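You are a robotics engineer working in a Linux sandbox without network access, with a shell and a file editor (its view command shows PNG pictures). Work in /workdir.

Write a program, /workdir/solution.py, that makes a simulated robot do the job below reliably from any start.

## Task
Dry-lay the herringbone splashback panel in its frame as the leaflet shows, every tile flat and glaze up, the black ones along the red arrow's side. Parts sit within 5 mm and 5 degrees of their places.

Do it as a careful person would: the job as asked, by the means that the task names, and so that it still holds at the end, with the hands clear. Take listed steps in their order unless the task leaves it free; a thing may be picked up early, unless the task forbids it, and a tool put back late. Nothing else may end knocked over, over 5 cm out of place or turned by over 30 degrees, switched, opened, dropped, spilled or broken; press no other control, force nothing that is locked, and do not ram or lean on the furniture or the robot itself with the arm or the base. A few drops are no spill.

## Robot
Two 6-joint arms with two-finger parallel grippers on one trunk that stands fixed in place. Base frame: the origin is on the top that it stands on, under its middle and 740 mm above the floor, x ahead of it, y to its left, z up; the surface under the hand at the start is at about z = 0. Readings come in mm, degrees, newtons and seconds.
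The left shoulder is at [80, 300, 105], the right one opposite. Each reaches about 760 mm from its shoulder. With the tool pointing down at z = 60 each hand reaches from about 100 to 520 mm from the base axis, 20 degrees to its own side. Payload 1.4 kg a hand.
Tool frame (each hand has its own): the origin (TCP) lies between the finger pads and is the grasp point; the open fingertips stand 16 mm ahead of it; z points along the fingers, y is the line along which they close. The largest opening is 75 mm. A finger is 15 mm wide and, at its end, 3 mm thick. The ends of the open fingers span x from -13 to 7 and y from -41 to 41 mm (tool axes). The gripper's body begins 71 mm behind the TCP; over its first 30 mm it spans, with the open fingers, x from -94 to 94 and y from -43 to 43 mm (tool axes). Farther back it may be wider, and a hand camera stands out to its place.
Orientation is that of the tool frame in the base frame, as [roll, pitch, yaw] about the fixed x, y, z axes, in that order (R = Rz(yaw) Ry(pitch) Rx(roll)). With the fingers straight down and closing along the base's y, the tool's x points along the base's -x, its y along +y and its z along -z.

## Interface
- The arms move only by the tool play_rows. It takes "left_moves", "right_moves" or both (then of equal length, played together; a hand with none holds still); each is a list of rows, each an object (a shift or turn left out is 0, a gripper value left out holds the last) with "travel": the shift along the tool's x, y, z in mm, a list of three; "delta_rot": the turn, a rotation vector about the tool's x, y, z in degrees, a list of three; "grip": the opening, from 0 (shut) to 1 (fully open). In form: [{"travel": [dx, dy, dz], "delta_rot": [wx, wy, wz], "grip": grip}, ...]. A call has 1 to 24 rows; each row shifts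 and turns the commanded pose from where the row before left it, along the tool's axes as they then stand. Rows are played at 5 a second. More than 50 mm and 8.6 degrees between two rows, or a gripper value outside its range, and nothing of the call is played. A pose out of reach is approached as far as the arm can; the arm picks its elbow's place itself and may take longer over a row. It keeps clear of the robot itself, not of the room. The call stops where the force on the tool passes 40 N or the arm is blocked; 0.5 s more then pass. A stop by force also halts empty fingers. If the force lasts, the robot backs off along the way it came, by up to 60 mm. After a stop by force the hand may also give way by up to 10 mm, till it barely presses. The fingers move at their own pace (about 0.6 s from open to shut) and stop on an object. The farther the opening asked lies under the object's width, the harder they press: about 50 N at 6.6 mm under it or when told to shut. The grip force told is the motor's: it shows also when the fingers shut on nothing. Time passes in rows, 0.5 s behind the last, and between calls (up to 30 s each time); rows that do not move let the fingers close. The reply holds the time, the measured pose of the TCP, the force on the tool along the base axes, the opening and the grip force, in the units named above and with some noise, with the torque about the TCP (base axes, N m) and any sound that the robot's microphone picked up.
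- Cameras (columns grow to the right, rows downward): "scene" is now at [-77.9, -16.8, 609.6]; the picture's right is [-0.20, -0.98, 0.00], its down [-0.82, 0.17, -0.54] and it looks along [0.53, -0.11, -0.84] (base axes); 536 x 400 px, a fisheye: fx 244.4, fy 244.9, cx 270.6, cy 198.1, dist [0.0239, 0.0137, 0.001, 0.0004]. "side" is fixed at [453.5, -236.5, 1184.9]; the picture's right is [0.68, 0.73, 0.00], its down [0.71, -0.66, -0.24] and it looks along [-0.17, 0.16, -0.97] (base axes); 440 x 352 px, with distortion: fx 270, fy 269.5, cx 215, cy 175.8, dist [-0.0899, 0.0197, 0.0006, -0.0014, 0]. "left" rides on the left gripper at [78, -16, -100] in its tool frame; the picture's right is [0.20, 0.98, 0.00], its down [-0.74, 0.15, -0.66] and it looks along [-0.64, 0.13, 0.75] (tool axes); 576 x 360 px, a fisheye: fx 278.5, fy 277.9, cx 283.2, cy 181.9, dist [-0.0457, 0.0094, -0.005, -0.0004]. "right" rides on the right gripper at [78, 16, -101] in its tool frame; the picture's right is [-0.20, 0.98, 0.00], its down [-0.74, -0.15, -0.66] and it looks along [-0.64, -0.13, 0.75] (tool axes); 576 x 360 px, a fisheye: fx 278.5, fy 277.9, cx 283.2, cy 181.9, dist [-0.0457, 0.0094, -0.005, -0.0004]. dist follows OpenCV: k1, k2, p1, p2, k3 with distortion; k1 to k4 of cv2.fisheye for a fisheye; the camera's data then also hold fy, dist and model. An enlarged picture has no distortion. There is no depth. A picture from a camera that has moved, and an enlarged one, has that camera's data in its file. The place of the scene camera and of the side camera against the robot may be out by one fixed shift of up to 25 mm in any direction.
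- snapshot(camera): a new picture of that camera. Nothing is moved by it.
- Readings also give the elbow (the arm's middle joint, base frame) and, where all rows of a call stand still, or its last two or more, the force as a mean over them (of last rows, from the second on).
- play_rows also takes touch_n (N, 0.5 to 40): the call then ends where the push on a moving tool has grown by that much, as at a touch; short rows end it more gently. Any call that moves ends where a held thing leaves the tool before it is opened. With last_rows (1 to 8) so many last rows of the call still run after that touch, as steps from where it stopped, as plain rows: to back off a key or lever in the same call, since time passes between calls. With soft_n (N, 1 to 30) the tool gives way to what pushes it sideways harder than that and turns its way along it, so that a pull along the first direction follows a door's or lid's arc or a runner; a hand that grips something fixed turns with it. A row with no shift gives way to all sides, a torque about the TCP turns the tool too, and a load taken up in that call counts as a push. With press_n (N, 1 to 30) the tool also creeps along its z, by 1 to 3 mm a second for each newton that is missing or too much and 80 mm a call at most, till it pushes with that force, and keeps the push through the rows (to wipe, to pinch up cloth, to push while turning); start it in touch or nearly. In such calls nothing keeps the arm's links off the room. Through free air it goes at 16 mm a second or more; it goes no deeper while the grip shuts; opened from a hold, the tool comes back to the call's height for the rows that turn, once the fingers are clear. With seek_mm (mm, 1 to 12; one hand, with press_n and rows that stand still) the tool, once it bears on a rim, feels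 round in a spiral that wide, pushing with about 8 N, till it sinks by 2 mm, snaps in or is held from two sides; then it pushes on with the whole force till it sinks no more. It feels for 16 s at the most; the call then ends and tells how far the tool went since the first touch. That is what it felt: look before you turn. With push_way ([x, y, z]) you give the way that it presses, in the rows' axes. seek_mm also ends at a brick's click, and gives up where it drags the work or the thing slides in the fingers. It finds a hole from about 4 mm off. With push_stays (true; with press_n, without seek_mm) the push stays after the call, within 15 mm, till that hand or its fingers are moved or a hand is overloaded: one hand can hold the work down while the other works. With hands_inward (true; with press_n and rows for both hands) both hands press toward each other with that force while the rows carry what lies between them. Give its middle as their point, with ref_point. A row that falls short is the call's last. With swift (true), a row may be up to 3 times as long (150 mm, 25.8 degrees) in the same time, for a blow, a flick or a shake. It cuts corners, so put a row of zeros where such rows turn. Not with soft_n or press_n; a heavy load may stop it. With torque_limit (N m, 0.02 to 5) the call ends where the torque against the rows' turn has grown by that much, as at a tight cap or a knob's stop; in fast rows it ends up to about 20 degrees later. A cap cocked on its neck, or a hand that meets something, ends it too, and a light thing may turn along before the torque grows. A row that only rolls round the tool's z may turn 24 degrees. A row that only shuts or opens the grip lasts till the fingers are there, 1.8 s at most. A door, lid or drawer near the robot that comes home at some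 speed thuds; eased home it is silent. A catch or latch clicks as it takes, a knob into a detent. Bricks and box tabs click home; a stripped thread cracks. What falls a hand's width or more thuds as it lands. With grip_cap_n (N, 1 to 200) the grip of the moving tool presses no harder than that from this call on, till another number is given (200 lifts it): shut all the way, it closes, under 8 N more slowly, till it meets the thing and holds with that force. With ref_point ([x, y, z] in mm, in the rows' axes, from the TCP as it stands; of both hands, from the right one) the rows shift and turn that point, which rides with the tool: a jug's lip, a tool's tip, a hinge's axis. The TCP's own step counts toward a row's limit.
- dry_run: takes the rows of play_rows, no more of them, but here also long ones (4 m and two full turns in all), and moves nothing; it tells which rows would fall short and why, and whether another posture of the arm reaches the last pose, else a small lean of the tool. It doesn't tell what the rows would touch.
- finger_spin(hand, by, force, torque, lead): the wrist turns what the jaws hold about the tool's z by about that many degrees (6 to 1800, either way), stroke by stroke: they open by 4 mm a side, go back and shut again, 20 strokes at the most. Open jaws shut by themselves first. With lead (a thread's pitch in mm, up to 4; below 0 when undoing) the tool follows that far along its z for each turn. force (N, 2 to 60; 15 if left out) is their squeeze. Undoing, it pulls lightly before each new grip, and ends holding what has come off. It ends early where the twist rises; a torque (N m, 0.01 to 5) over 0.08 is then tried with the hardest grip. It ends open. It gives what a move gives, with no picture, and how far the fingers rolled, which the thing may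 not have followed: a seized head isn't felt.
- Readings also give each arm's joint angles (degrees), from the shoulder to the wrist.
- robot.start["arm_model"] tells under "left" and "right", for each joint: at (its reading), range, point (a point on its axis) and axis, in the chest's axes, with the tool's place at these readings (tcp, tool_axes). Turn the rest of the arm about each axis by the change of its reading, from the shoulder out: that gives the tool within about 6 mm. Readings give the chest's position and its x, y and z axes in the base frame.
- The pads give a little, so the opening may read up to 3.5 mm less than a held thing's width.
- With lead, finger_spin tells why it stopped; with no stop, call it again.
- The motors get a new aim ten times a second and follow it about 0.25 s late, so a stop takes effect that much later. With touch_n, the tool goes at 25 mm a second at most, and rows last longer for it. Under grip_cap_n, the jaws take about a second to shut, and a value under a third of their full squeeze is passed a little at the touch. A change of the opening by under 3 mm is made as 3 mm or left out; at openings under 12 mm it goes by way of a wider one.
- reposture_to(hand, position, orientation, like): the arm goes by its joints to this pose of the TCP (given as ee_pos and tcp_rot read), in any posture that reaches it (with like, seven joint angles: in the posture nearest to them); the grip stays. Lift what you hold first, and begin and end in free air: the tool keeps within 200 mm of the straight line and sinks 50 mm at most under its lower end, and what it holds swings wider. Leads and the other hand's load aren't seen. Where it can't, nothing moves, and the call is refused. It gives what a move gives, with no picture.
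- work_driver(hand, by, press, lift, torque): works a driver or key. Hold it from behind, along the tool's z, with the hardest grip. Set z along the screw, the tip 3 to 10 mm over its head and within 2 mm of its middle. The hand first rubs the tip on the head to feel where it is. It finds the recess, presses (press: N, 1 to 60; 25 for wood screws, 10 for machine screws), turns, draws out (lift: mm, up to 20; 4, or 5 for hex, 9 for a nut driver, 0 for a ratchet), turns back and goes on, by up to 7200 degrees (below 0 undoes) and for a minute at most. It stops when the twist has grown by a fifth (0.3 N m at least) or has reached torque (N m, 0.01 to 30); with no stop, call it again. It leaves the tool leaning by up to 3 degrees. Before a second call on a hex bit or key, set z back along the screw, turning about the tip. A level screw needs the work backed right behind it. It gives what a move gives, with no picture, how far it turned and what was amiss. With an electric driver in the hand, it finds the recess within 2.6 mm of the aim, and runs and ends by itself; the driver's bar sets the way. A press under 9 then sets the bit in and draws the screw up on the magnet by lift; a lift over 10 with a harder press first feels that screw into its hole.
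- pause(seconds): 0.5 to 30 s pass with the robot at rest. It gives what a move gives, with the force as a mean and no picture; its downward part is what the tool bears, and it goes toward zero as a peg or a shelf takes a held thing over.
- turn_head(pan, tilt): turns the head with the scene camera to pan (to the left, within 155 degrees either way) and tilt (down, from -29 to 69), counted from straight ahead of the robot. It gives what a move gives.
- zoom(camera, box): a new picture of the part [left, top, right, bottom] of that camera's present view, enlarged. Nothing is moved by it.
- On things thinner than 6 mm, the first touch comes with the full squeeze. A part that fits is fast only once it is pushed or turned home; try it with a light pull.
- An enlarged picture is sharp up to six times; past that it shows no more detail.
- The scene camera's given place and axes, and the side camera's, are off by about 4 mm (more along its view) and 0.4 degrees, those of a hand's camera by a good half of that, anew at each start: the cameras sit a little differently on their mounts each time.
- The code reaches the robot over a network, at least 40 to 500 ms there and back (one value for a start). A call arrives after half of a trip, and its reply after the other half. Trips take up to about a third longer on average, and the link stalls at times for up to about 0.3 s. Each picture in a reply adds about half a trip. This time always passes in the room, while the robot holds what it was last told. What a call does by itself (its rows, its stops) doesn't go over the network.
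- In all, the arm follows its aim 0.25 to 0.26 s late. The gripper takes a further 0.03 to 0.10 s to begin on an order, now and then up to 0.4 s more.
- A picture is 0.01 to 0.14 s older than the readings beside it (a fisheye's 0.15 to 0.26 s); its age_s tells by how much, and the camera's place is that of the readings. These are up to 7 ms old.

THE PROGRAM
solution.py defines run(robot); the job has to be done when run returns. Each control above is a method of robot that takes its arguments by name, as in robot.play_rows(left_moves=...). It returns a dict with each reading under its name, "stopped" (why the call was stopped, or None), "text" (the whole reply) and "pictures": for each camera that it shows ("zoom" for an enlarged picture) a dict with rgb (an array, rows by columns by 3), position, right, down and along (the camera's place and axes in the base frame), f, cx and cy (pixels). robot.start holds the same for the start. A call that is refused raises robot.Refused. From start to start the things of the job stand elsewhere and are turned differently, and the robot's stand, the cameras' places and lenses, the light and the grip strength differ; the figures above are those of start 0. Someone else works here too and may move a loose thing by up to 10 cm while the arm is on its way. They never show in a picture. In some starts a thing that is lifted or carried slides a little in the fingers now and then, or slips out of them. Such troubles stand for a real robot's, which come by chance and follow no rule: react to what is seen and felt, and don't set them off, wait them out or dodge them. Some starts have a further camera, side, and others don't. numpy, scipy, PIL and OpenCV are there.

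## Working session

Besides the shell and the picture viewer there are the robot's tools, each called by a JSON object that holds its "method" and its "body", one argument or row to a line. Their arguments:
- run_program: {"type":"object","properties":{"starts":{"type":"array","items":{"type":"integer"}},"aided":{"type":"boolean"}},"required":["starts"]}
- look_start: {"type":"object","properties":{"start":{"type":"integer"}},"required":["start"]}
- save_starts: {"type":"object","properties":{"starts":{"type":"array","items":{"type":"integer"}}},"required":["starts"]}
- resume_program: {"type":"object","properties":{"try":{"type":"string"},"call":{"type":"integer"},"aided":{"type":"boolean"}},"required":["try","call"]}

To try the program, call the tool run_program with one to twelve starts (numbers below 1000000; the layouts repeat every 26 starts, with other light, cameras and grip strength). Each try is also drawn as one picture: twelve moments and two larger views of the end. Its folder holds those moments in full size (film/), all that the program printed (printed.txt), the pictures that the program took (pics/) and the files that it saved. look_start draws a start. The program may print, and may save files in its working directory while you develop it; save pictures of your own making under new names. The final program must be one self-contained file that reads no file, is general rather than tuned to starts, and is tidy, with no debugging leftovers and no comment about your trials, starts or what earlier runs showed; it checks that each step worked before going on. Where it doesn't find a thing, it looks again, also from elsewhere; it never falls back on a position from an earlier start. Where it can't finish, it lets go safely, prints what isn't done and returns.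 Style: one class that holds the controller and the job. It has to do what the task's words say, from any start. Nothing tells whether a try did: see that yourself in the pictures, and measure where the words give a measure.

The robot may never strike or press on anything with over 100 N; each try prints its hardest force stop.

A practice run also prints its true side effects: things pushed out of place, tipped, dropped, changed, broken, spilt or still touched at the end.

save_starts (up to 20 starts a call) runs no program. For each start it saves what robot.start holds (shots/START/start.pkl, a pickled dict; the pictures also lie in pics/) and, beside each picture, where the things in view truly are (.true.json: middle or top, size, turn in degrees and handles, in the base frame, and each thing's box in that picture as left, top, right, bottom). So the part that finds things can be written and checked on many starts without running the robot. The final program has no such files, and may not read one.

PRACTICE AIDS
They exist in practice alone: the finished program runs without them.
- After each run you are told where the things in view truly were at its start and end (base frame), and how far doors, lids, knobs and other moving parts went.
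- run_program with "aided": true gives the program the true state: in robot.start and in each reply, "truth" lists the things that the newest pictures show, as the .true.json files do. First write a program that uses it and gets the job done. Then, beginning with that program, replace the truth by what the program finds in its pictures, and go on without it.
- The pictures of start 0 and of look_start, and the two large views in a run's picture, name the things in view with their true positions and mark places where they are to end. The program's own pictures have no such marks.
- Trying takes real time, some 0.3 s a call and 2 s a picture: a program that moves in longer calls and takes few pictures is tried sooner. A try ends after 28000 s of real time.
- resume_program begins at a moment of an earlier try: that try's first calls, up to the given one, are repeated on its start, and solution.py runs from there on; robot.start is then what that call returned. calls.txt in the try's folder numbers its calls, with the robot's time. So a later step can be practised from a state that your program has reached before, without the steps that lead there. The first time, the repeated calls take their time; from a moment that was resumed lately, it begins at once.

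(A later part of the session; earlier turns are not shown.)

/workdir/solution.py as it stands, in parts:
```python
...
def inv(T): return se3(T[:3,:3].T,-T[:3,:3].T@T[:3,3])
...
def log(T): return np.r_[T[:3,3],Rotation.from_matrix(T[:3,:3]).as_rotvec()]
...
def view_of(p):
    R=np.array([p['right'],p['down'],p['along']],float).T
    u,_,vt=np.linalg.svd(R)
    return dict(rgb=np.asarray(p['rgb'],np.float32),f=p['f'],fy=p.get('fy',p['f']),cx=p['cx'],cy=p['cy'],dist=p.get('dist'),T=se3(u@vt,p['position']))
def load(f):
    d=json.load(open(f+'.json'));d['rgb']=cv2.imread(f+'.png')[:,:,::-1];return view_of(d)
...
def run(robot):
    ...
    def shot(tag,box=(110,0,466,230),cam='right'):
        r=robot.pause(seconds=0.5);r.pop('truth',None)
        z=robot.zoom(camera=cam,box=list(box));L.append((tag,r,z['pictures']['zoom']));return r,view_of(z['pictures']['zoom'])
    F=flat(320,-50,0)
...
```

View /workdir/pics/z.png

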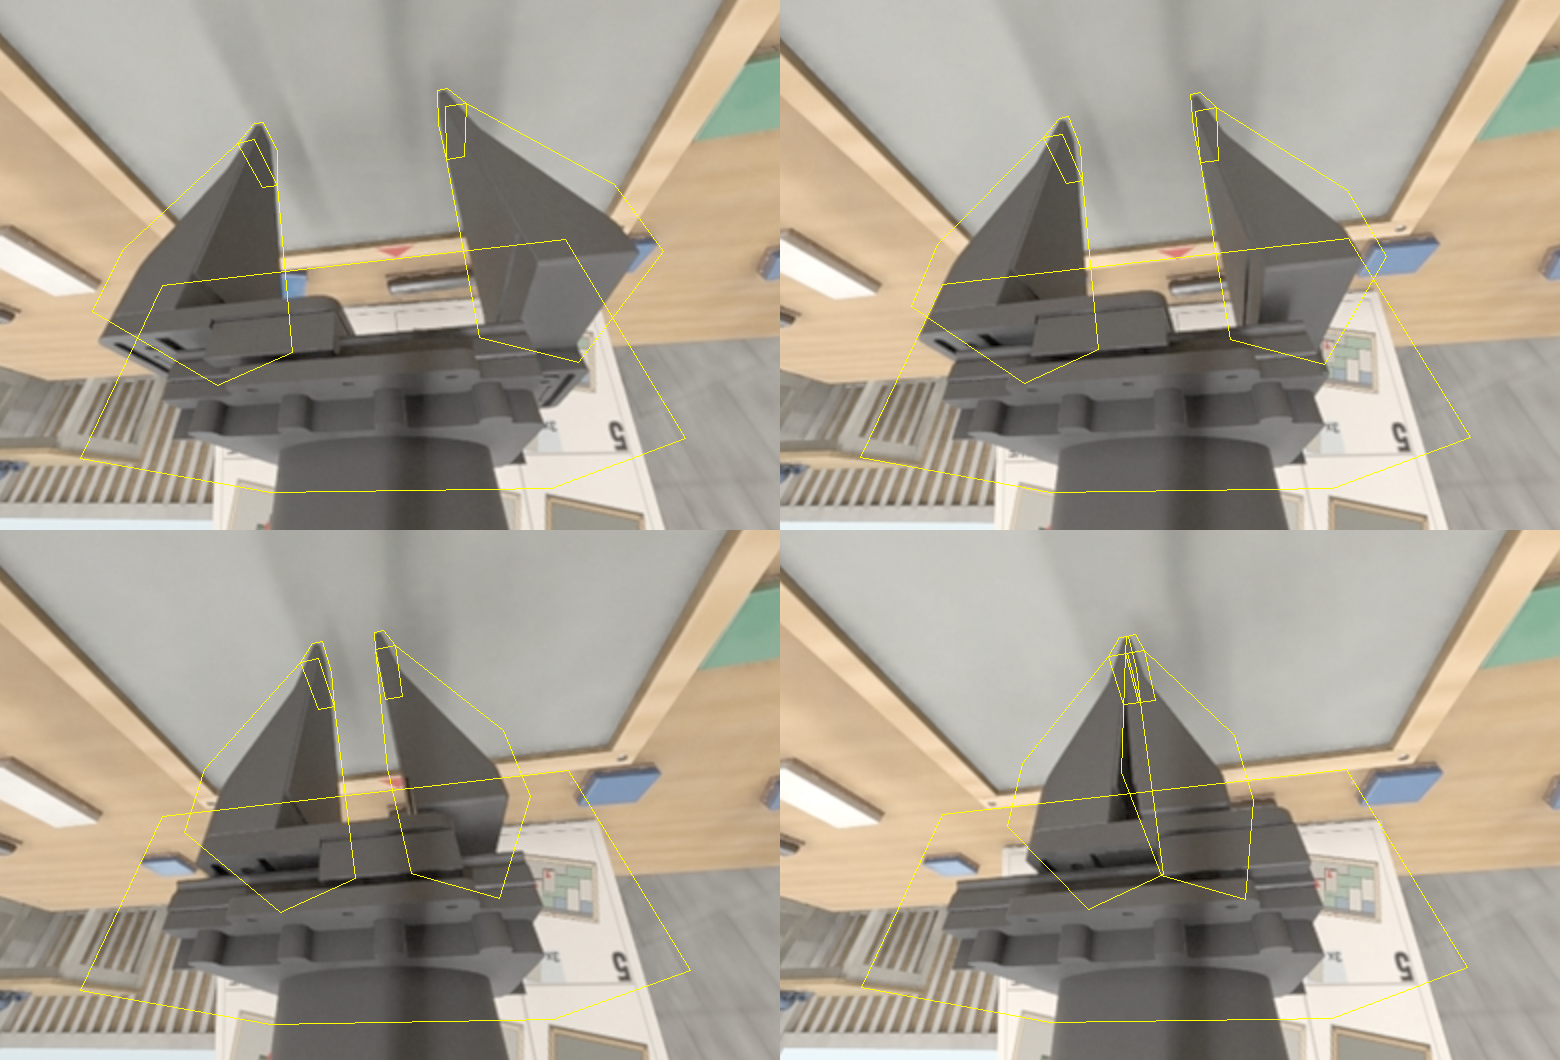

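```bash
mkdir -p /workdir/src && cd /workdir/src && cat > a_head.py <<'E'
"""Dry-lays the herringbone splashback panel in its frame, tile by tile in the leaflet's order.

The scene camera maps the bench. Every pick and every placing is then guided by the hand's own camera,
which fits the outlines of the tiles and of the frame and so also learns the arm's error.
Lengths are in mm. Poses are 4 x 4 matrices; a "change" is a shift and a rotation vector in the outer axes.
A step that fails raises RuntimeError, after which the bench is looked over again.
"""
import itertools
import math
from types import SimpleNamespace as Record

import cv2
import numpy as np
from scipy.spatial.transform import Rotation

# Tiles: length, width and height. A tile's origin is the middle of its underside, its x runs along its length.
TILE = {'white': (103, 51, 12), 'green': (103, 51, 12), 'blue': (51, 51, 12), 'black': (103, 21, 16)}
# Their glaze: half length, half width, height of its lower edge, radius of its upper edge.
GLAZE = {'white': (50.6, 24.65, 5.4, 0.6), 'green': (50.6, 24.65, 5.4, 0.6),
         'blue': (24.65, 24.65, 5.4, 0.6), 'black': (50.5, 10.85, 6.9, 6.4)}

# The frame: its origin is on the bench under its middle, its x points to the red arrow.
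OPENING = np.array([115.0, 156.0])
BATTEN, BOARD, BATTEN_TOP = 20.0, 9.8, 15.8
MODULE, PENCIL_ROW = 52.0, 22.0

# The leaflet's steps: kind, first column (from the left), first row (from the black row, which is -1), columns, rows.
LEAFLET = [
    [('black', 0, -1, 2, 1), ('black', 2, -1, 2, 1), ('black', 4, -1, 2, 1)],
    [('blue', 0, 0, 1, 1), ('white', 0, 1, 1, 2), ('white', 1, 0, 1, 2), ('blue', 2, 0, 1, 1)],
    [('green', 3, 0, 2, 1), ('green', 2, 1, 2, 1), ('green', 1, 2, 2, 1), ('green', 0, 3, 2, 1)],
    [('white', 3, 2, 1, 2), ('white', 4, 1, 1, 2), ('white', 5, 0, 1, 2)],
    [('blue', 2, 3, 1, 1), ('blue', 5, 2, 1, 1), ('green', 4, 3, 2, 1)],
]

# The arm: swing, shoulder, elbow, wrist pitch, wrist tilt, roll.
SHOULDER_OUT, UPPER_ARM, FOREARM, WRIST_LINK = 20.0, 264.0, math.hypot(245, 60), 74.0
FOREARM_BEND = math.atan2(60, 245)
WRIST_IN_TOOL = np.array([-44.0, 0.0, -166.3])
JOINT_LOW = np.radians([-140, -80, 27, -83, -80, -112])
JOINT_HIGH = np.radians([140, 112, 170, 85, 80, 112])

# The hand, in tool axes; a finger's y counts from its pad.
FULL_OPENING = 75.0
TIP_AHEAD, TIP_HALF_LENGTH, TIP_THICKNESS = 16.0, 7.0, 3.6
TIP_CORNER = np.array([7.2, 1.8, 16.0])
FINGER_HULLS = [np.array([[x, y, z] for x, y, z in part], float) for part in (
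    [(8, -.5, 16), (8, 3.5, 16), (-9, -.5, 16), (-9, 3.5, 16), (9, -.5, 0), (9, 7, 0), (-17, -.5, 0), (-17, 7, 0)],
    [(9, -.5, 0), (9, 7, 0), (-17, -.5, 0), (10, -.5, -52), (8, 28, -48), (-60, -.5, -52), (8, 28, -70), (-60, 28, -70)])]
BODY_HULL = np.array(list(itertools.product((3, -94), (-46, 46), (-68, -100))), float)
HAND_BALLS = np.array([[0, 38, 4, 10], [0, -38, 4, 10], [-25, 0, -20, 10], [0, 52, -58, 14], [0, -52, -58, 14],
                       [-52, 52, -58, 14], [-52, -52, -58, 14], [-75, 30, -86, 18], [-75, -30, -86, 18],
                       [78, 0, -100, 18], [-44, 0, -125, 34]], float)
MAST = (np.array([0.0, -10.0, 0.0]), np.array([-100.0, -10.0, 500.0]), 35.0)

GRIP_DEPTH = 4.5
HOVER = 42.0
UP = np.array([0.0, 0.0, 1.0])


def make_pose(rotation, position=(0, 0, 0)):
    pose = np.eye(4)
    pose[:3, :3], pose[:3, 3] = rotation, position
    return pose


def shift(x, y, z=0.0):
    return make_pose(np.eye(3), (x, y, z))


def turn(axis, degrees):
    return make_pose(cv2.Rodrigues(np.eye(3)['xyz'.index(axis)] * math.radians(degrees))[0])


def flat(x, y, yaw, z=0.0):
    return shift(x, y, z) @ turn('z', yaw)


def inverse(pose):
    return make_pose(pose[:3, :3].T, -pose[:3, :3].T @ pose[:3, 3])


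def transform(pose, points):
    return np.asarray(points, float) @ pose[:3, :3].T + pose[:3, 3]


def moved(pose, change):
    change = np.asarray(change, float)
    return make_pose(cv2.Rodrigues(change[3:])[0] @ pose[:3, :3], pose[:3, 3] + change[:3])


def change_between(start, end):
    return np.r_[end[:3, 3] - start[:3, 3], Rotation.from_matrix(end[:3, :3] @ start[:3, :3].T).as_rotvec()]


def size_of(change):
    """How far a change moves the ends of a tile."""
    return math.hypot(np.linalg.norm(change[:3]), 45 * np.linalg.norm(change[3:]))


def yaw_of(pose):
    """The direction that is square to the pose's y, in degrees: a tile's length, or the way a hand faces."""
    return math.degrees(math.atan2(-pose[0, 1], pose[1, 1]))


def tilt_of(pose):
    return math.degrees(math.acos(min(1.0, pose[2, 2])))


def wrapped(degrees, period=360):
    return (degrees + period / 2) % period - period / 2


def spread(across, up, tilt, yaw):
    """Standard deviations of a change, from mm and degrees."""
    return np.array([across, across, up, *np.radians([tilt, tilt, yaw])])


def rectangle(pose, length, width, z=0.0):
    return transform(pose, np.array([[1, 1, 0], [-1, 1, 0], [-1, -1, 0], [1, -1, 0]]) * [length / 2, width / 2, 0] + z * UP)


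def gap(one, other):
    """Room between two convex outlines seen from above; below zero where they overlap."""
    sides = np.vstack([np.roll(outline[:, :2], 1, 0) - outline[:, :2] for outline in (one, other)])
    normals = sides[:, ::-1] * [1, -1] / (np.linalg.norm(sides, axis=1, keepdims=True) + 1e-9)
    a, b = one[:, :2] @ normals.T, other[:, :2] @ normals.T
    return max((a.min(0) - b.max(0)).max(), (b.min(0) - a.max(0)).max())


def distance_to_segment(points, start, end):
    along = np.clip((points - start) @ (end - start) / np.sum((end - start) ** 2), 0, 1)
    return np.linalg.norm(points - start - along[:, None] * (end - start), axis=1)


def ramp(values, low, high):
    return np.clip((values - low) / (high - low), 0, 1)


class Tiler:
    """The controller of both arms and the job that it does."""

    def __init__(self, robot):
        self.robot = robot
        self.arms = [self.make_arm('left', 1), self.make_arm('right', -1)]
        self.take_readings(robot.start)
        for arm in self.arms:
            arm.command = arm.reading
            arm.mount = inverse(arm.reading) @ self.camera_pose(robot.start['pictures'][arm.name])
            arm.lens = arm.mount
        self.scene_picture = robot.start['pictures']['scene']
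        self.scene_correction = np.eye(4)
        self.frame = None
        self.leaflet = None
        self.bare_bench = None
        self.tiles = []
        self.slots = [self.make_slot(*entry) for step in LEAFLET for entry in step]

    def make_arm(self, name, side):
        start = self.robot.start
        base = np.array(start['chest position'], float)
        base[:2] += start['arm_model'][name]['point'][0][:2]
        # The error's parts: six joint offsets, four sags, the base's shift, and what is left at the present pose.
        doubt = np.r_[np.radians([1, 1, 1, 2.5, 2.5, 2.5, 0.7, 0.7, 0.7, 0.7]), 14, 14, 1.5, spread(2, 1.5, 0.9, 0.9)]
        return Record(name=name, side=side, base=base, reading=None, command=None, width=None, held=None, hold=None,
                      error=np.zeros(19), doubt=np.diag(doubt ** 2), calibrated=False)

    @staticmethod
    def make_slot(kind, column, row, columns, rows):
        """A tile's place in the frame. The aim leaves a little room at the battens that are met last."""
        x = OPENING[0] - (PENCIL_ROW / 2 if row < 0 else PENCIL_ROW + MODULE * (row + rows / 2))
        y = OPENING[1] - MODULE * (column + columns / 2)
        yaw = 90 if columns > rows else 0
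        spare = {(3, 2): 1.2, (4, 1): 0.6}.get((column, row), 0.0)
        return Record(kind=kind, place=flat(x, y, yaw, BOARD), tile=None, name=f'{kind} tile (column {column + 1}, row {row + 2})',
                      aim=flat(x + 0.006 * (OPENING[0] - x) + 0.1, 0.994 * y - spare, yaw, BOARD))
E
cat > b_motion.py <<'E'

    # ---------------------------------------------------------------- kinematics

    @staticmethod
    def posture(arm, tool):
        """Joint angles and joint places for a tool pose, as near as the arm can stretch."""
        wrist = tool[:3, 3] + tool[:3, :3] @ WRIST_IN_TOOL
        swing = math.atan2(wrist[1] - arm.base[1], wrist[0] - arm.base[0])
        out, across = np.array([math.cos(swing), math.sin(swing), 0]), np.array([-math.sin(swing), math.cos(swing), 0])
        pitch = math.atan2(out @ tool[:3, 2], tool[2, 2]) % (2 * math.pi)
        sideways = across @ tool[:3, :3]
        shoulder = arm.base + SHOULDER_OUT * out
        hinge = wrist - WRIST_LINK * (math.sin(pitch) * out + math.cos(pitch) * UP)
        ahead, above = (hinge - shoulder) @ out, hinge[2] - shoulder[2]
        bend = math.acos(max(-1, min(1, (ahead ** 2 + above ** 2 - UPPER_ARM ** 2 - FOREARM ** 2) / (2 * UPPER_ARM * FOREARM))))
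        lift = math.atan2(ahead, above) - math.atan2(FOREARM * math.sin(bend), UPPER_ARM + FOREARM * math.cos(bend))
        elbow = shoulder + UPPER_ARM * (math.sin(lift) * out + math.cos(lift) * UP)
        angles = np.array([swing, lift, bend + FOREARM_BEND, pitch - lift - bend - FOREARM_BEND,
                           -math.asin(max(-1, min(1, sideways[2]))), math.atan2(sideways[0], sideways[1])])
        return Record(angles=angles, pitch=pitch, out=out, across=across, chain=np.array([shoulder, elbow, hinge, wrist]))

    def error_map(self, arm, tool):
        """The matrix that turns the parts of the arm's error into a change of the tool's pose."""
        posture = self.posture(arm, tool)
        shoulder, elbow, hinge, wrist = posture.chain
        tilt_axis = math.cos(posture.pitch) * posture.out - math.sin(posture.pitch) * UP
        axes = np.array([UP, posture.across, posture.across, posture.across, tilt_axis, tool[:3, 2]])
        levers = tool[:3, 3] - np.array([arm.base, shoulder, elbow, hinge, wrist, wrist])
        joints = np.vstack([np.cross(axes, levers).T, axes.T])
        loads = [(wrist - shoulder) @ posture.out / 400, (wrist - elbow) @ posture.out / 250,
                 math.sin(posture.pitch), math.sin(posture.angles[4])]
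        return np.hstack([joints, joints[:, 1:5] * loads, np.eye(6)[:, :3], np.eye(6)])

    def true_pose(self, arm, reading=None):
        reading = arm.reading if reading is None else reading
        return moved(reading, self.error_map(arm, reading) @ arm.error)

    def reading_for(self, arm, tool):
        reading = tool
        for _ in range(3):
            reading = moved(tool, -self.error_map(arm, reading) @ arm.error)
        return reading

    def learn_error(self, arm, reading, change, covariance):
        """Kalman update from a picture which moved the tool's estimate by this change."""
        to_pose = self.error_map(arm, reading)
        before = to_pose @ arm.doubt @ to_pose.T
        gain = arm.doubt @ to_pose.T @ np.linalg.inv(before)
        arm.error = arm.error + gain @ change
        arm.doubt = arm.doubt - gain @ (before - covariance) @ gain.T
        arm.doubt[13:, 13:] += np.diag(spread(0.5, 0.4, 0.25, 0.25) ** 2)

    def take_readings(self, reply):
        for arm in self.arms:
            reading = make_pose(Rotation.from_euler('xyz', reply[arm.name + '_tcp_rot'], degrees=True).as_matrix(),
                                reply[arm.name + '_ee_pos'])
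            if arm.reading is not None:
                way = change_between(arm.reading, reading)
                kept = np.r_[np.ones(13), np.full(6, math.exp(-np.linalg.norm(way[:3]) / 250 - np.linalg.norm(way[3:]) / 1.2))]
                arm.error = arm.error * kept
                arm.doubt = arm.doubt * np.outer(kept, kept)
                arm.doubt[13:, 13:] += np.diag(spread(2, 1.5, 0.9, 0.9) ** 2) * (1 - kept[-1] ** 2)
            arm.reading, arm.width = reading, reply[arm.name + '_width']

    def within_reach(self, arm, tool, margin=0.0):
        """Whether the arm can take this pose without touching the robot, the bench or the leaflet."""
        own = tool.copy()
        own[:3, 3] -= arm.error[10:13]
        posture = self.posture(arm, own)
        angles = posture.angles - arm.error[:6] * [1, 1, 0, 1, 1, 1]
        if (angles < JOINT_LOW + math.radians(margin)).any() or (angles > JOINT_HIGH - math.radians(margin)).any():
            return False
        shoulder, elbow, hinge, wrist = posture.chain
        hand, radii = transform(own, HAND_BALLS[:, :3]), HAND_BALLS[:, 3]
        if (hand[2:, 2] - radii[2:]).min() < 17:
            return False
        if arm.held is not None:
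            hand = np.vstack([hand, rectangle(own @ arm.hold, *TILE[arm.held.kind][:2])])
            radii = np.r_[radii, [5] * 4]
        for start, end, radius in ((arm.base * [1, 1, 0], arm.base, 50), (shoulder, elbow, 30)):
            if (distance_to_segment(hand, start, end) < radii + radius).any():
                return False
        balls = np.vstack([hand, wrist, hinge, (hinge + elbow) / 2, elbow])
        radii = np.r_[radii, 38, 40, 35, 40]
        other = self.other(arm)
        for start, end, radius in (MAST, (other.base * [1, 1, 0], other.base, 65)):
            if (distance_to_segment(balls, start, end) < radii + radius).any():
                return False
        if self.leaflet is None:
            return True
        x, y, z = transform(inverse(self.frame.pose), balls + arm.error[10:13]).T
        return not ((x + radii + 8 > self.leaflet.foot + 0.2 * z)
                    & (y + radii + 15 > self.leaflet.right) & (y - radii - 15 < self.leaflet.left)).any()

    def other(self, arm):
        return self.arms[arm is self.arms[0]]

    @staticmethod
    def about_base(arm, swing, radius, z, facing=0.0, lean=0.0):
        """A tool pose in the arm's own terms; a positive lean points the fingers the way the hand faces."""
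        return flat(*arm.base[:2], swing) @ flat(radius, 0, facing, z) @ turn('y', 180 - lean)

    def route(self, arm, start, goal):
        """Poses that lead round the arm's base from start to goal, drawing in on the way where needed."""
        def terms(tool):
            x, y = tool[:2, 3] - arm.base[:2]
            swing = math.degrees(math.atan2(y, x))
            rest = change_between(turn('y', 180), turn('z', -yaw_of(tool)) @ tool)[3:]
            return np.r_[swing, math.hypot(x, y), tool[2, 3], wrapped(yaw_of(tool) - swing), np.degrees(rest)]

        def leg(a, b):
            way = np.abs(b - a)
            length = math.hypot(math.radians(way[0]) * max(a[1], b[1]), way[1], way[2])
            count = math.ceil(max(length / 32, (abs(b[0] - a[0] + b[3] - a[3]) + way[4:].sum()) / 7, way[3] / 10, way[0] / 7, 1))
            return [flat(*arm.base[:2], c[0]) @ flat(c[1], 0, c[3], c[2]) @ moved(turn('y', 180), np.r_[0, 0, 0, np.radians(c[4:])])
                    for c in np.linspace(a, b, count + 1)[1:]]

        first, last = terms(start), terms(goal)
        choices = [[first, last]]
        for radius in (max(first[1], last[1]), min(first[1], last[1]), 400, 330, 260, 200):
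            for upright in (False, True) if arm.held is None else (False,):
                stops = [np.r_[end[0], radius, end[2:4], end[4:] * (not upright)] for end in (first, last)]
                choices.append([first, *stops, last])
        best, fewest = None, math.inf
        for stops in choices:
            poses = [pose for a, b in zip(stops, stops[1:]) if np.abs(a - b).max() > 0.01 for pose in leg(a, b)] or [goal]
            faults = sum(not self.within_reach(arm, pose, -2) for pose in poses)
            if faults < fewest:
                best, fewest = poses, faults
            if faults == 0:
                break
        if fewest > 2:
            raise RuntimeError(f'no free way for the {arm.name} arm')
        return best

    # ---------------------------------------------------------------- moving

    def play(self, arm, commands, opening=None):
        """Sends the arm through these commanded poses; tells whether it got through them all."""
        for first in range(0, len(commands), 24):
            rows = []
            for command in commands[first:first + 24]:
                row = change_between(np.eye(4), inverse(arm.command) @ command)
                rows.append({'travel': row[:3].tolist(), 'delta_rot': np.degrees(row[3:]).tolist()})
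                if opening is not None:
                    rows[-1]['grip'] = min(1.0, opening / FULL_OPENING)
                arm.command = command
            try:
                reply = self.robot.play_rows(**{arm.name + '_moves': rows})
            except self.robot.Refused as refusal:
                arm.command = arm.reading
                raise RuntimeError(f'a move was refused: {refusal}')
            self.take_readings(reply)
            through = not reply['stopped'] and not any('out of reach' in key for key in reply)
            if not through:
                arm.command = arm.reading
            if arm.held is not None and opening is None and arm.width < TILE[arm.held.kind][1] - 6:
                self.let_go(arm).lost = True
                raise RuntimeError('the tile slipped out of the fingers')
            if not through:
                return False
        return True

    def move_by(self, arm, change, step=15.0, opening=None):
        """A straight move of the command, in rows of about this length."""
        change = np.asarray(change, float)
        count = math.ceil(max(np.linalg.norm(change[:3]) / step, np.linalg.norm(change[3:]) / 0.08, 1))
        return self.play(arm, [moved(arm.command, change * (i + 1) / count) for i in range(count)], opening)

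    def move_to(self, arm, goal, step=15.0, opening=None):
        """A straight move through free air."""
        done = self.move_by(arm, change_between(arm.command, self.reading_for(arm, goal)), step, opening)
        if size_of(change_between(arm.command, arm.reading)) > 7:
            arm.command = arm.reading
        return done

    def travel(self, arm, goal, opening=None):
        """A longer move through free air, with the other arm out of the way."""
        for _ in range(3):
            poses = self.route(arm, self.true_pose(arm), goal)
            commands = [self.reading_for(arm, pose) for pose in poses]
            lead = change_between(arm.command, commands[0])
            if np.linalg.norm(lead[:3]) > 45 or np.linalg.norm(lead[3:]) > 0.14:
                commands.insert(0, moved(arm.command, lead / 2))
            self.play(arm, commands + commands[-1:], opening)
            miss = size_of(change_between(self.true_pose(arm), goal))
            if miss > 7:
                arm.command = arm.reading
            if miss < 14:
                return
        raise RuntimeError(f'the {arm.name} arm did not get where it was sent')

    def settle(self, arm, goal, tolerance=0.6, step=4.0, lead=7.0, tries=9):
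        """Creeps up on a pose by the readings. The command leads by so much at most, which limits the push."""
        for attempt in range(tries):
            miss = change_between(self.true_pose(arm), goal)
            if size_of(miss) < tolerance:
                return True
            ahead = change_between(arm.reading, moved(arm.command, miss * (1.0 if attempt == 0 else 0.75)))
            if attempt:
                ahead[:3] = np.clip(ahead[:3], -lead, lead)
                ahead[3:] = np.clip(ahead[3:], -0.05, 0.05)
            self.move_by(arm, change_between(arm.command, moved(arm.reading, ahead)), step)
        return size_of(change_between(self.true_pose(arm), goal)) < tolerance

    def set_opening(self, arm, opening):
        self.play(arm, [arm.command], opening)

    @staticmethod
    def raised(arm, tool, height):
        """The pose so far above; once clear of the tiles it also draws in, as the arm reaches less far higher up."""
        out = tool[:2, 3] - arm.base[:2]
        radius = np.linalg.norm(out)
        return shift(*(-out / radius * 0.4 * max(0.0, height - 22) * ramp(radius, 380, 460)), height) @ tool

    def rise(self, arm):
        """Up to the height at which the hand and its load pass over everything."""
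        tool = self.true_pose(arm)
        missing = HOVER + TIP_AHEAD + 8 - tool[2, 3]
        if missing > 6:
            self.move_by(arm, [0, 0, min(missing, 20), 0, 0, 0], 7)
            self.move_to(arm, self.raised(arm, tool, missing))

    def park(self, arm, swing=68.0):
        goal = self.about_base(arm, arm.side * swing, 200, 110)
        if size_of(change_between(self.true_pose(arm), goal)) > 30:
            self.rise(arm)
            self.travel(arm, goal)

    @staticmethod
    def let_go(arm):
        tile, arm.held = arm.held, None
        return tile
E
cat > c_vision.py <<'E'

    # ---------------------------------------------------------------- pictures

    @staticmethod
    def camera_pose(picture):
        u, _, vt = np.linalg.svd(np.array([picture['right'], picture['down'], picture['along']], float).T)
        return make_pose(u @ vt, picture['position'])

    def zoom(self, camera, box):
        picture = self.robot.zoom(camera=camera, box=[float(edge) for edge in box])['pictures']['zoom']
        rgb = np.asarray(picture['rgb'], np.float32)
        return Record(rgb=rgb, f=picture['f'], centre=np.array([picture['cx'], picture['cy']]),
                      pose=self.camera_pose(picture), covered=np.zeros(rgb.shape[:2], np.uint8))

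    @staticmethod
    def pixels(view, points):
        local = transform(inverse(view.pose), points)
        return view.centre + view.f * local[..., :2] / np.maximum(local[..., 2:], 1.0)

    @staticmethod
    def in_sight(view, pixels):
        height, width = view.covered.shape
        x, y = np.clip(pixels[..., 0], 0, width - 1).astype(int), np.clip(pixels[..., 1], 0, height - 1).astype(int)
        return (x > 2) & (y > 2) & (x < width - 3) & (y < height - 3) & (view.covered[y, x] == 0)

    def cover(self, view, points):
        """Marks the part of the picture that this convex piece of the robot takes up."""
        hull = cv2.convexHull(np.clip(self.pixels(view, points), -5000, 5000).round().astype(np.int32))
        cv2.fillConvexPoly(view.covered, hull, 1)
        cv2.polylines(view.covered, [hull], True, 1, 5)

    def hand_view(self, arm, box=(100, 0, 476, 250)):
        view = self.zoom(arm.name, box)
        view.reading = view.pose @ inverse(arm.mount)
        view.tool = self.true_pose(arm, view.reading)
        view.pose = view.tool @ arm.lens
        for hull, side in itertools.product(FINGER_HULLS, (1, -1)):
            self.cover(view, transform(view.tool, (hull + [0, arm.width / 2, 0]) * [1, side, 1]))
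        self.cover(view, transform(view.tool, BODY_HULL))
        return view

    def scene_view(self, point, half_box=95):
        """An enlarged picture from the scene camera round this point of the bench."""
        picture = self.scene_picture
        x, y, z = transform(inverse(self.scene_correction @ self.camera_pose(picture)), point)
        angle = math.atan2(math.hypot(x, y), z)
        angle *= 1 + sum(k * angle ** (2 * i + 2) for i, k in enumerate(picture['dist']))
        middle = np.array([picture['cx'], picture['cy']]) + picture['f'] * angle * np.array([x, y]) / (math.hypot(x, y) + 1e-6)
        height, width = np.shape(picture['rgb'])[:2]
        middle = np.clip(middle, half_box, [width - half_box, height - half_box])
        view = self.zoom('scene', np.r_[middle - half_box, middle + half_box])
        view.pose = self.scene_correction @ view.pose
        cube = np.array(list(itertools.product((-1, 1), repeat=3)), float)
        for arm in self.arms:
            chain = np.vstack([arm.base * [1, 1, 0], self.posture(arm, arm.reading).chain]) + arm.error[10:13]
            for start, end in zip(chain, chain[1:]):
                self.cover(view, np.vstack([start + 30 * cube, end + 30 * cube]))
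            self.cover(view, np.vstack([transform(self.true_pose(arm), HAND_BALLS[:, :3]), chain[-1]]))
        return view

    def find_fingertips(self, arm):
        """Where the hand's camera truly sits against the fingers, from the tips of the open fingers; None if unclear."""
        view = self.zoom(arm.name, (190, 70, 390, 230))
        view.pose = arm.mount
        brightness = cv2.GaussianBlur(view.rgb.max(-1), (0, 0), 0.8)
        normal_matrix, pull = np.zeros((3, 3)), np.zeros(3)
        rays = []
        for side in (1, -1):
            tip = (TIP_CORNER + [0, arm.width / 2, 0]) * [1, side, 1]
            x, y = self.pixels(view, tip).astype(int)
            root_x, root_y = self.pixels(view, tip + [-6, 4 * side, -22]).astype(int)
            finger = np.median(brightness[root_y - 6:root_y + 7, root_x - 6:root_x + 7])
            behind = np.median(brightness[y - 40:y - 15, x - 20:x + 21])
            labels = cv2.connectedComponents((brightness < (finger + behind) / 2).astype(np.uint8)[y - 40:root_y + 1, x - 45:x + 46])[1]
            rows, columns = np.nonzero(labels == np.bincount(labels[-8:].ravel(), minlength=2)[1:].argmax() + 1)
            if behind < 1.4 * finger or not len(rows) or rows.min() == 0:
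                return None
            found = np.array([x - 45 + columns[rows <= rows.min() + 3].mean(), y - 40.5 + rows.min()])
            ray = arm.mount[:3, :3] @ np.r_[(found - view.centre) / view.f, 1]
            rays.append((np.eye(3) - np.outer(ray, ray) / (ray @ ray), tip))
            normal_matrix += rays[-1][0]
            pull += rays[-1][0] @ tip
        place = np.linalg.solve(normal_matrix, pull)
        fits = all(np.linalg.norm(across @ (tip - place)) < 0.7 for across, tip in rays)
        return place if fits and np.linalg.norm(place - arm.mount[:3, 3]) < 11 else None

    # ---------------------------------------------------------------- coarse search in a view from above

    def from_above(self, views, low, high, z):
        """Colour classes on a level plane, in cells of 2 mm from its corner low to its corner high."""
        x, y = np.meshgrid(np.arange(low[0], high[0], 2.0), np.arange(low[1], high[1], 2.0), indexing='ij')
        points = np.stack([x, y, np.full_like(x, z)], -1)
        rgb, rank = np.zeros(points.shape, np.float32), np.zeros(x.shape)
        for view in views:
            pixels = self.pixels(view, points)
            own_rank = self.in_sight(view, pixels) / (1 + np.abs(pixels - len(view.rgb) / 2).max(-1))
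            better = own_rank > rank
            rgb[better] = cv2.remap(cv2.blur(view.rgb, (2, 2)), pixels.astype(np.float32) + 0.5, None, cv2.INTER_LINEAR)[better]
            rank[better] = own_rank[better]
        seen = rank > 0
        red, green, blue = np.log(rgb + 8).transpose(2, 0, 1)
        warm, cool = red - green, blue - green
        woody = seen & (warm - cool > 0.42) & (warm > 0.12) & (warm < 0.45) & (green > 4)
        if woody.sum() < 200:
            raise RuntimeError('the bench is not in view')
        warm, cool, light = (channel - np.median(channel[woody]) for channel in (warm, cool, green))
        thing = ramp(cool - warm, 0.17, 0.35) * seen
        classes = {'thing': thing, 'wood': seen - thing, 'green': ramp(-warm - cool, 0.12, 0.3) * thing,
                   'blue': ramp(cool, 0.46, 0.58) * ramp(-warm, 0.35, 0.48) * thing, 'red': ramp(warm, 0.25, 0.45) * seen}
        neutral = np.clip(thing - classes['green'] - classes['blue'], 0, 1)
        classes.update(black=neutral * ramp(-light, 0.35, 0.8), white=neutral * ramp(light, -0.35, 0.25))
        return Record(low=np.asarray(low[:2], float), seen=seen, **{name: values.astype(np.float32) for name, values in classes.items()})

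    @staticmethod
    def stencil(size, yaw, inner, outer):
        """Weights for the band between two distances from a rectangle's outline (below zero: inside it)."""
        cells = np.arange(-(half := int(math.hypot(*np.add(size, 2 * max(outer, 0))) / 4) + 1), half + 1) * 2.0
        c, s = math.cos(math.radians(yaw)), math.sin(math.radians(yaw))
        distance = np.maximum(np.abs(c * cells[:, None] + s * cells) - size[0] / 2, np.abs(c * cells - s * cells[:, None]) - size[1] / 2)
        weights = (ramp(distance, inner - 1, inner + 1) * ramp(-distance, -outer - 1, 1 - outer)).astype(np.float32)
        return weights / weights.sum()

    def match(self, plan, size, yaws, inside, around, inside_band=(-99, -2), around_band=(5, 13), apart=24):
        """Places (score, x, y, yaw), best first, where a rectangle of one class lies within a band of another."""
        best, best_yaw = np.full(inside.shape, -9, np.float32), np.zeros(inside.shape)
        for yaw in yaws:
            score = sum(cv2.filter2D(2 * values - plan.seen, -1, self.stencil(size, yaw, *band), borderType=cv2.BORDER_CONSTANT)
                        for values, band in ((inside, inside_band), (around, around_band))) / 2
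            best_yaw[score > best] = yaw
            best = np.maximum(best, score)
        rows, columns = np.nonzero((best == cv2.dilate(best, np.ones((apart // 2 | 1,) * 2, np.uint8))) & (best > 0.1))
        return sorted(((best[i, j], *(plan.low + [2 * i, 2 * j]), best_yaw[i, j]) for i, j in zip(rows, columns)), reverse=True)

    def share(self, plan, values, pose, length, width):
        """The mean of a class over a rectangle."""
        along, across = np.meshgrid(np.linspace(-length / 2, length / 2, 25), np.linspace(-width / 2, width / 2, 13))
        cells = (transform(pose, np.stack([along, across, 0 * along], -1))[..., 1::-1] - plan.low[::-1]) / 2
        return float(cv2.remap(np.float32(values), np.float32(cells), None, cv2.INTER_LINEAR).mean())

    def has_colour(self, plan, kind, pose):
        """Highlights may bleach much of a glaze, so a little of its colour tells."""
        length, width = TILE[kind][:2]
        shares = {name: self.share(plan, getattr(plan, name), pose, length - 8, width - 8) for name in TILE}
        if kind in ('green', 'blue'):
            return shares[kind] > 0.12
        return shares[kind] > 0.2 and max(shares['green'], shares['blue']) < (0.12 if kind == 'white' else 0.4)

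    # ---------------------------------------------------------------- exact fit of outlines

    @staticmethod
    def outline(kind, eye):
        """Edges that an eye at this place in a thing's own axes sees: points, direction, outward normal, signal."""
        def silhouette(normal, out, top, radius):
            ahead, above = eye @ normal - out, eye[2] - top
            return normal * (out - radius + radius * above / math.hypot(ahead, above)) \
                + UP * (top - radius - radius * ahead / math.hypot(ahead, above))

        edges = []
        for axis, sign in itertools.product((0, 1), (1, -1)):
            normal, direction = sign * np.eye(3)[axis], np.eye(3)[1 - axis]
            if kind == 'frame':
                inner, half = OPENING[axis], OPENING[1 - axis] - 4
                if eye @ normal < inner:
                    lines = [(normal * (inner + 0.5) + UP * BATTEN_TOP, half, -normal, 'batten'),
                             (normal * inner + UP * BOARD, half, -normal, 'wood')]
                else:
                    lines = [(normal * inner + UP * BATTEN_TOP, half, -normal, 'wood')]
                if eye @ normal < inner + BATTEN:
                    lines.append((normal * (inner + BATTEN) + UP * BATTEN_TOP, half + BATTEN, normal, 'batten'))
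                else:
                    lines.append((normal * (inner + BATTEN) + UP * BOARD, half + BATTEN, normal, 'wood'))
            else:
                *halves, lower_edge, radius = GLAZE[kind]
                half = halves[1 - axis] - radius - 1.5
                if eye @ normal > halves[axis]:
                    lines = [(normal * halves[axis] + UP * lower_edge, half, normal, 'glaze' if kind == 'white' else kind)]
                else:
                    lines = [(silhouette(normal, halves[axis], TILE[kind][2], radius), half, normal, kind)]
            for middle, half, outward, signal in lines:
                count = max(6, int(half / (3 if kind == 'frame' else 2)))
                edges.append((middle + np.linspace(-half, half, count)[:, None] * direction, direction, outward, signal))
        return edges

    @staticmethod
    def solids(kind):
        """A thing as boxes in its own axes: lower and upper corner."""
        if kind != 'frame':
            corner = np.array([*GLAZE[kind][:2], TILE[kind][2]])
            return [(corner * [-1, -1, 0], corner)]
        x, y = OPENING
        return [(np.array([x0, y0, 0]), np.array([x1, y1, BATTEN_TOP])) for x0, y0, x1, y1 in (
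            (x, -y - BATTEN, x + BATTEN, y + BATTEN), (-x - BATTEN, -y - BATTEN, -x, y + BATTEN),
            (-x, y, x, y + BATTEN), (-x, -y - BATTEN, x, -y))]

    def find_edges(self, view, things, poses, reach):
        """Looks for the things' edges within this many mm of where these poses put them."""
        eye, parts = view.pose[:3, 3], []
        for index, (thing, pose) in enumerate(zip(things, poses)):
            for points, direction, outward, signal in self.outline(thing.kind, transform(inverse(pose), eye)):
                parts.append([points, transform(pose, points)] + [np.repeat([value], len(points), 0) for value in (
                    pose[:3, :3] @ direction, pose[:3, :3] @ outward, signal, index, len(parts))])
        local, points, direction, outward, signal, owner, line = (np.concatenate(column) for column in zip(*parts))
        pixels = self.pixels(view, points)
        along = self.pixels(view, points + direction) - pixels
        along /= np.linalg.norm(along, axis=1, keepdims=True) + 1e-9
        normal = along[:, ::-1] * [-1, 1]
        normal *= np.sign(((self.pixels(view, points + outward) - pixels) * normal).sum(1))[:, None]
        depth = (points - eye) @ view.pose[:3, 2]
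        scale = view.f / np.maximum(depth, 1)
        shown = (depth > 20) & self.in_sight(view, pixels + 3 * normal) & self.in_sight(view, pixels - 3 * normal)
        for index, (thing, pose) in enumerate(zip(things, poses)):
            start = transform(inverse(pose), points)
            ray = transform(inverse(pose), eye) - start + 1e-9
            for low, high in self.solids(thing.kind):
                near, far = np.sort([(low - 0.6 - start) / ray, (high + 0.6 - start) / ray], 0)
                shown &= (owner == index) | (np.maximum(near.max(1), 0) > far.min(1))
        total = np.bincount(owner, minlength=len(things))
        local, signal, owner, line, pixels, along, normal, scale = (
            column[shown] for column in (local, signal, owner, line, pixels, along, normal, scale))
        edges = Record(local=local, owner=owner, line=line, normal=normal, scale=scale, signal=signal, total=total,
                       pixels=pixels, found=np.zeros(len(owner), bool))
        if len(owner):
            offset, edges.found = self.find_steps(view, pixels, along, normal, signal, np.maximum(2.5, reach * scale))
            edges.pixels = pixels + offset[:, None] * normal
        return edges

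    @staticmethod
    def find_steps(view, pixels, along, normal, signal, reach):
        """The strongest fall of each point's colour signal along its normal: its offset, and whether it is clear."""
        pace = np.maximum(0.5, reach / 20)
        offsets = np.arange(-25, 26) * pace[:, None]
        colours = sum(cv2.remap(view.rgb, np.float32((pixels + k * along)[:, None] + offsets[..., None] * normal[:, None]),
                                None, cv2.INTER_LINEAR, borderMode=cv2.BORDER_REPLICATE) for k in range(-2, 3)) / 5
        red, green, blue = np.log(colours + 12).transpose(2, 0, 1)
        brightest = cv2.morphologyEx(np.maximum(np.maximum(red, green), blue), cv2.MORPH_OPEN, np.ones((1, 7), np.uint8))
        signals = {'green': 1.5 * (green - np.maximum(red, blue)), 'blue': blue - np.maximum(red, green),
                   'white': np.minimum(np.minimum(red, green), blue), 'black': -0.6 * brightest,
                   'glaze': blue - red, 'wood': red - blue, 'batten': 2 * red}
        values = np.select([(signal == name)[:, None] for name in signals], list(signals.values()))
        fall = np.zeros_like(values)
        fall[:, 5:-5] = (values[:, 2:-8] + values[:, 3:-7] - values[:, 7:-3] - values[:, 8:-2]) / 2
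        nearness = np.exp(-0.5 * (offsets / reach[:, None]) ** 2) * (np.abs(offsets) <= reach[:, None])
        row, peak = np.arange(len(pixels)), np.clip((fall * nearness).argmax(1), 5, 45)
        window = colours[row[:, None], peak[:, None] + np.arange(-4, 5)]
        contrast = window[:, :1] - window[:, -1:]
        inside = np.clip(((window - window[:, -1:]) * contrast).sum(-1) / ((contrast ** 2).sum(-1) + 1e-3), 0, 1)
        return (offsets[row, peak] + (inside.sum(1) - 4.5) * pace,
                (fall[row, peak] > 0.1) & (np.abs(offsets[row, peak]) < reach - pace))

    def fit(self, view, pivot, covariance, things, reaches=(7, 4, 2.5, 1.5, 1.2), start=None):
        """Moves the camera (about the pivot) and the things till their outlines lie on the picture's edges.

        Each thing has a kind, a pose, a spread and, if it rides with the camera, rides; start holds first guesses.
        """
        count = len(things) + 1
        prior = np.diag(np.concatenate([np.zeros(6)] + [thing.spread ** -2.0 for thing in things]))
        prior[:6, :6] = np.linalg.inv(covariance)
        changes = np.zeros((count, 6)) if start is None else np.array(start, float)
        seen_from = Record(**vars(view))

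        def arrange():
            correction = moved(pivot, changes[0]) @ inverse(pivot)
            seen_from.pose = correction @ view.pose
            return [(correction if getattr(thing, 'rides', False) else np.eye(4)) @ moved(thing.pose, change)
                    for thing, change in zip(things, changes[1:])]

        rides = np.array([getattr(thing, 'rides', False) for thing in things])
        for reach in reaches:
            edges = self.find_edges(seen_from, things, arrange(), reach)
            rows = np.arange(len(edges.owner))[:, None]
            for _ in range(4):
                poses = np.array(arrange())
                origins = poses[edges.owner, :3, 3]
                points = np.einsum('nij,nj->ni', poses[edges.owner, :3, :3], edges.local) + origins
                miss = ((self.pixels(seen_from, points) - edges.pixels) * edges.normal).sum(1) / edges.scale
                local = transform(inverse(seen_from.pose), points)
                slope = np.c_[edges.normal, -(edges.normal * local[:, :2]).sum(1) / local[:, 2]] @ seen_from.pose[:3, :3].T
                jacobian = np.zeros((len(miss), 6 * count))
                jacobian[:, :6] = -np.c_[slope, np.cross(points - pivot[:3, 3] - changes[0, :3], slope)] * ~rides[edges.owner, None]
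                jacobian[rows, 6 * edges.owner[:, None] + np.arange(6, 12)] = np.c_[slope, np.cross(points - origins, slope)]
                noise = 0.3 + 0.3 / edges.scale
                weight = edges.found / noise ** 2 / (1 + (miss / np.maximum(0.8 * noise, reach / 4)) ** 2)
                information = (jacobian.T * weight) @ jacobian + prior
                changes -= np.linalg.solve(information, (jacobian.T * weight) @ miss + prior @ changes.ravel()).reshape(-1, 6)
        edges.miss, edges.agrees = miss, edges.found & (np.abs(miss) < 1.6 * noise)
        shown, agreeing = (np.bincount(edges.owner, weights, len(things)) for weights in (None, edges.agrees))
        doubt = np.linalg.inv(information)
        return Record(changes=changes, poses=arrange(), camera=seen_from.pose, covariance=doubt[:6, :6], edges=edges,
                      spreads=np.sqrt(np.diag(doubt)).reshape(-1, 6)[1:], agreeing=agreeing,
                      support=agreeing / np.maximum(shown, 1), shown=shown / edges.total)
E
cat > /workdir/dev_survey.py <<'E'

import pickle
np.set_printoptions(precision=1,suppress=True,linewidth=200)
def run(robot):
    t=Tiler(robot);D={'start':{k:v for k,v in robot.start.items()},'sets':[],'hand':[]}
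    for arm in t.arms: print(arm.name,arm.mount[:3,3],t.find_fingertips(arm))
    t.take_readings(robot.turn_head(pan=0,tilt=69))
    t.scene_picture=robot.snapshot(camera='scene')['pictures']['scene'];D['scene']=t.scene_picture
    for swing in (68,110):
        for arm in t.arms: t.park(arm,swing)
        for arm in t.arms:
            print(arm.name,arm.reading[:3,3],t.find_fingertips(arm));v=t.hand_view(arm);v.rgb=v.rgb.astype('u1');D['hand'].append((arm.name,arm.width,v))
        vs=[t.scene_view([x,y,0]) for x in (30,450) for y in (-480,0,480)]
        for v in vs: v.rgb=v.rgb.astype('u1')
        D['sets'].append(([a.reading for a in t.arms],vs))
    pickle.dump(D,open('data.pkl','wb'))
E
cd /workdir && cat src/a_head.py src/b_motion.py src/c_vision.py dev_survey.py > solution.py && python3 -c "
import solution as S,pickle,numpy as np
np.set_printoptions(precision=1,suppress=True,linewidth=200)
class R: pass
for s in (0,5,6,8,13,20):
    r=R();r.start=pickle.load(open(f'shots/{s}/start.pkl','rb'))
    t=S.Tiler(r)
    for a in t.arms:
        print(s,a.base,a.reading[:3,3],np.degrees(t.posture(a,a.reading).angles),r.start[a.name+'_joint angles'],t.within_reach(a,a.reading),len(t.route(a,a.reading,t.about_base(a,a.side*68,200,110))))
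"
```

```text
0 [ 60.3 300.  105.1] [395.  297.3 112.6] [-0.4 25.7 76.1 80.   0.1 -0.4] [0.4, 25.8, 0.0, 76.1, 80.0, 89.9, 0.3] True 14
0 [  60.3 -300.   105.1] [ 398.8 -296.3  118.8] [ 0.3 26.3 73.8 81.4 -0.5  0.3] [0.4, 26.4, 0.0, 73.6, 81.5, 89.5, 0.3] True 14
5 [ 60.1 300.  105.2] [187.6 627.3 111. ] [62.2 21.3 82.5 75.9 -0.4 62.1] [-62.2, 21.2, 0.0, 82.6, 75.8, 90.4, -62.1] True 10
5 [  60.1 -300.   105.2] [ 397.7 -296.9  118.7] [ 0.4 26.3 73.9 81.5 -0.2  0.4] [0.4, 26.4, 0.0, 73.7, 81.6, 89.8, 0.4] True 14
6 [ 59.8 299.9 105.1] [399.  296.9 118. ] [-0.3 25.8 74.6 80.4  0.3 -0.3] [0.4, 25.8, 0.0, 74.6, 80.5, 89.7, 0.3] True 14
6 [  59.8 -300.1  105.1] [ 187.6 -627.8  120.4] [-62.2  21.2  80.4  77.8   0.3 -62.1] [-62.2, 21.1, 0.0, 80.5, 77.7, 90.3, -62.1] True 10
8 [ 60.  300.  104.9] [398.2 297.  102.1] [-0.4 25.6 78.4 76.9  0.2 -0.4] [0.4, 25.7, 0.0, 78.4, 76.9, 89.8, 0.3] True 14
8 [  60.  -300.   104.9] [ 187.8 -628.   120. ] [-62.2  21.2  80.4  77.7   0.3 -62.1] [-62.2, 21.2, 0.0, 80.5, 77.7, 90.4, -62.1] True 10
13 [ 60.1 300.  105. ] [394.5 296.9 114.1] [-0.4 25.8 75.7 80.5  0.2 -0.4] [0.4, 25.7, 0.0, 75.9, 80.4, 89.8, 0.4] True 14
13 [  60.1 -300.   105. ] [ 188.  -627.6  119.5] [-62.3  21.2  80.6  77.6   0.1 -62.1] [-62.2, 21.2, 0.0, 80.5, 77.7, 90.1, -62.0] True 10
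20 [ 60.1 300.  104.9] [215.7 514.2 112.6] [ 46.8   4.1 103.1  72.3  -0.3  46.8] [-46.8, 4.2, 0.0, 103.1, 72.2, 90.4, -46.7] True 10
20 [  60.1 -300.   104.9] [ 398.  -296.8  120.2] [ 0.4 26.3 73.5 81.8 -0.2  0.3] [0.4, 26.3, 0.0, 73.5, 81.8, 89.7, 0.3] True 14
```

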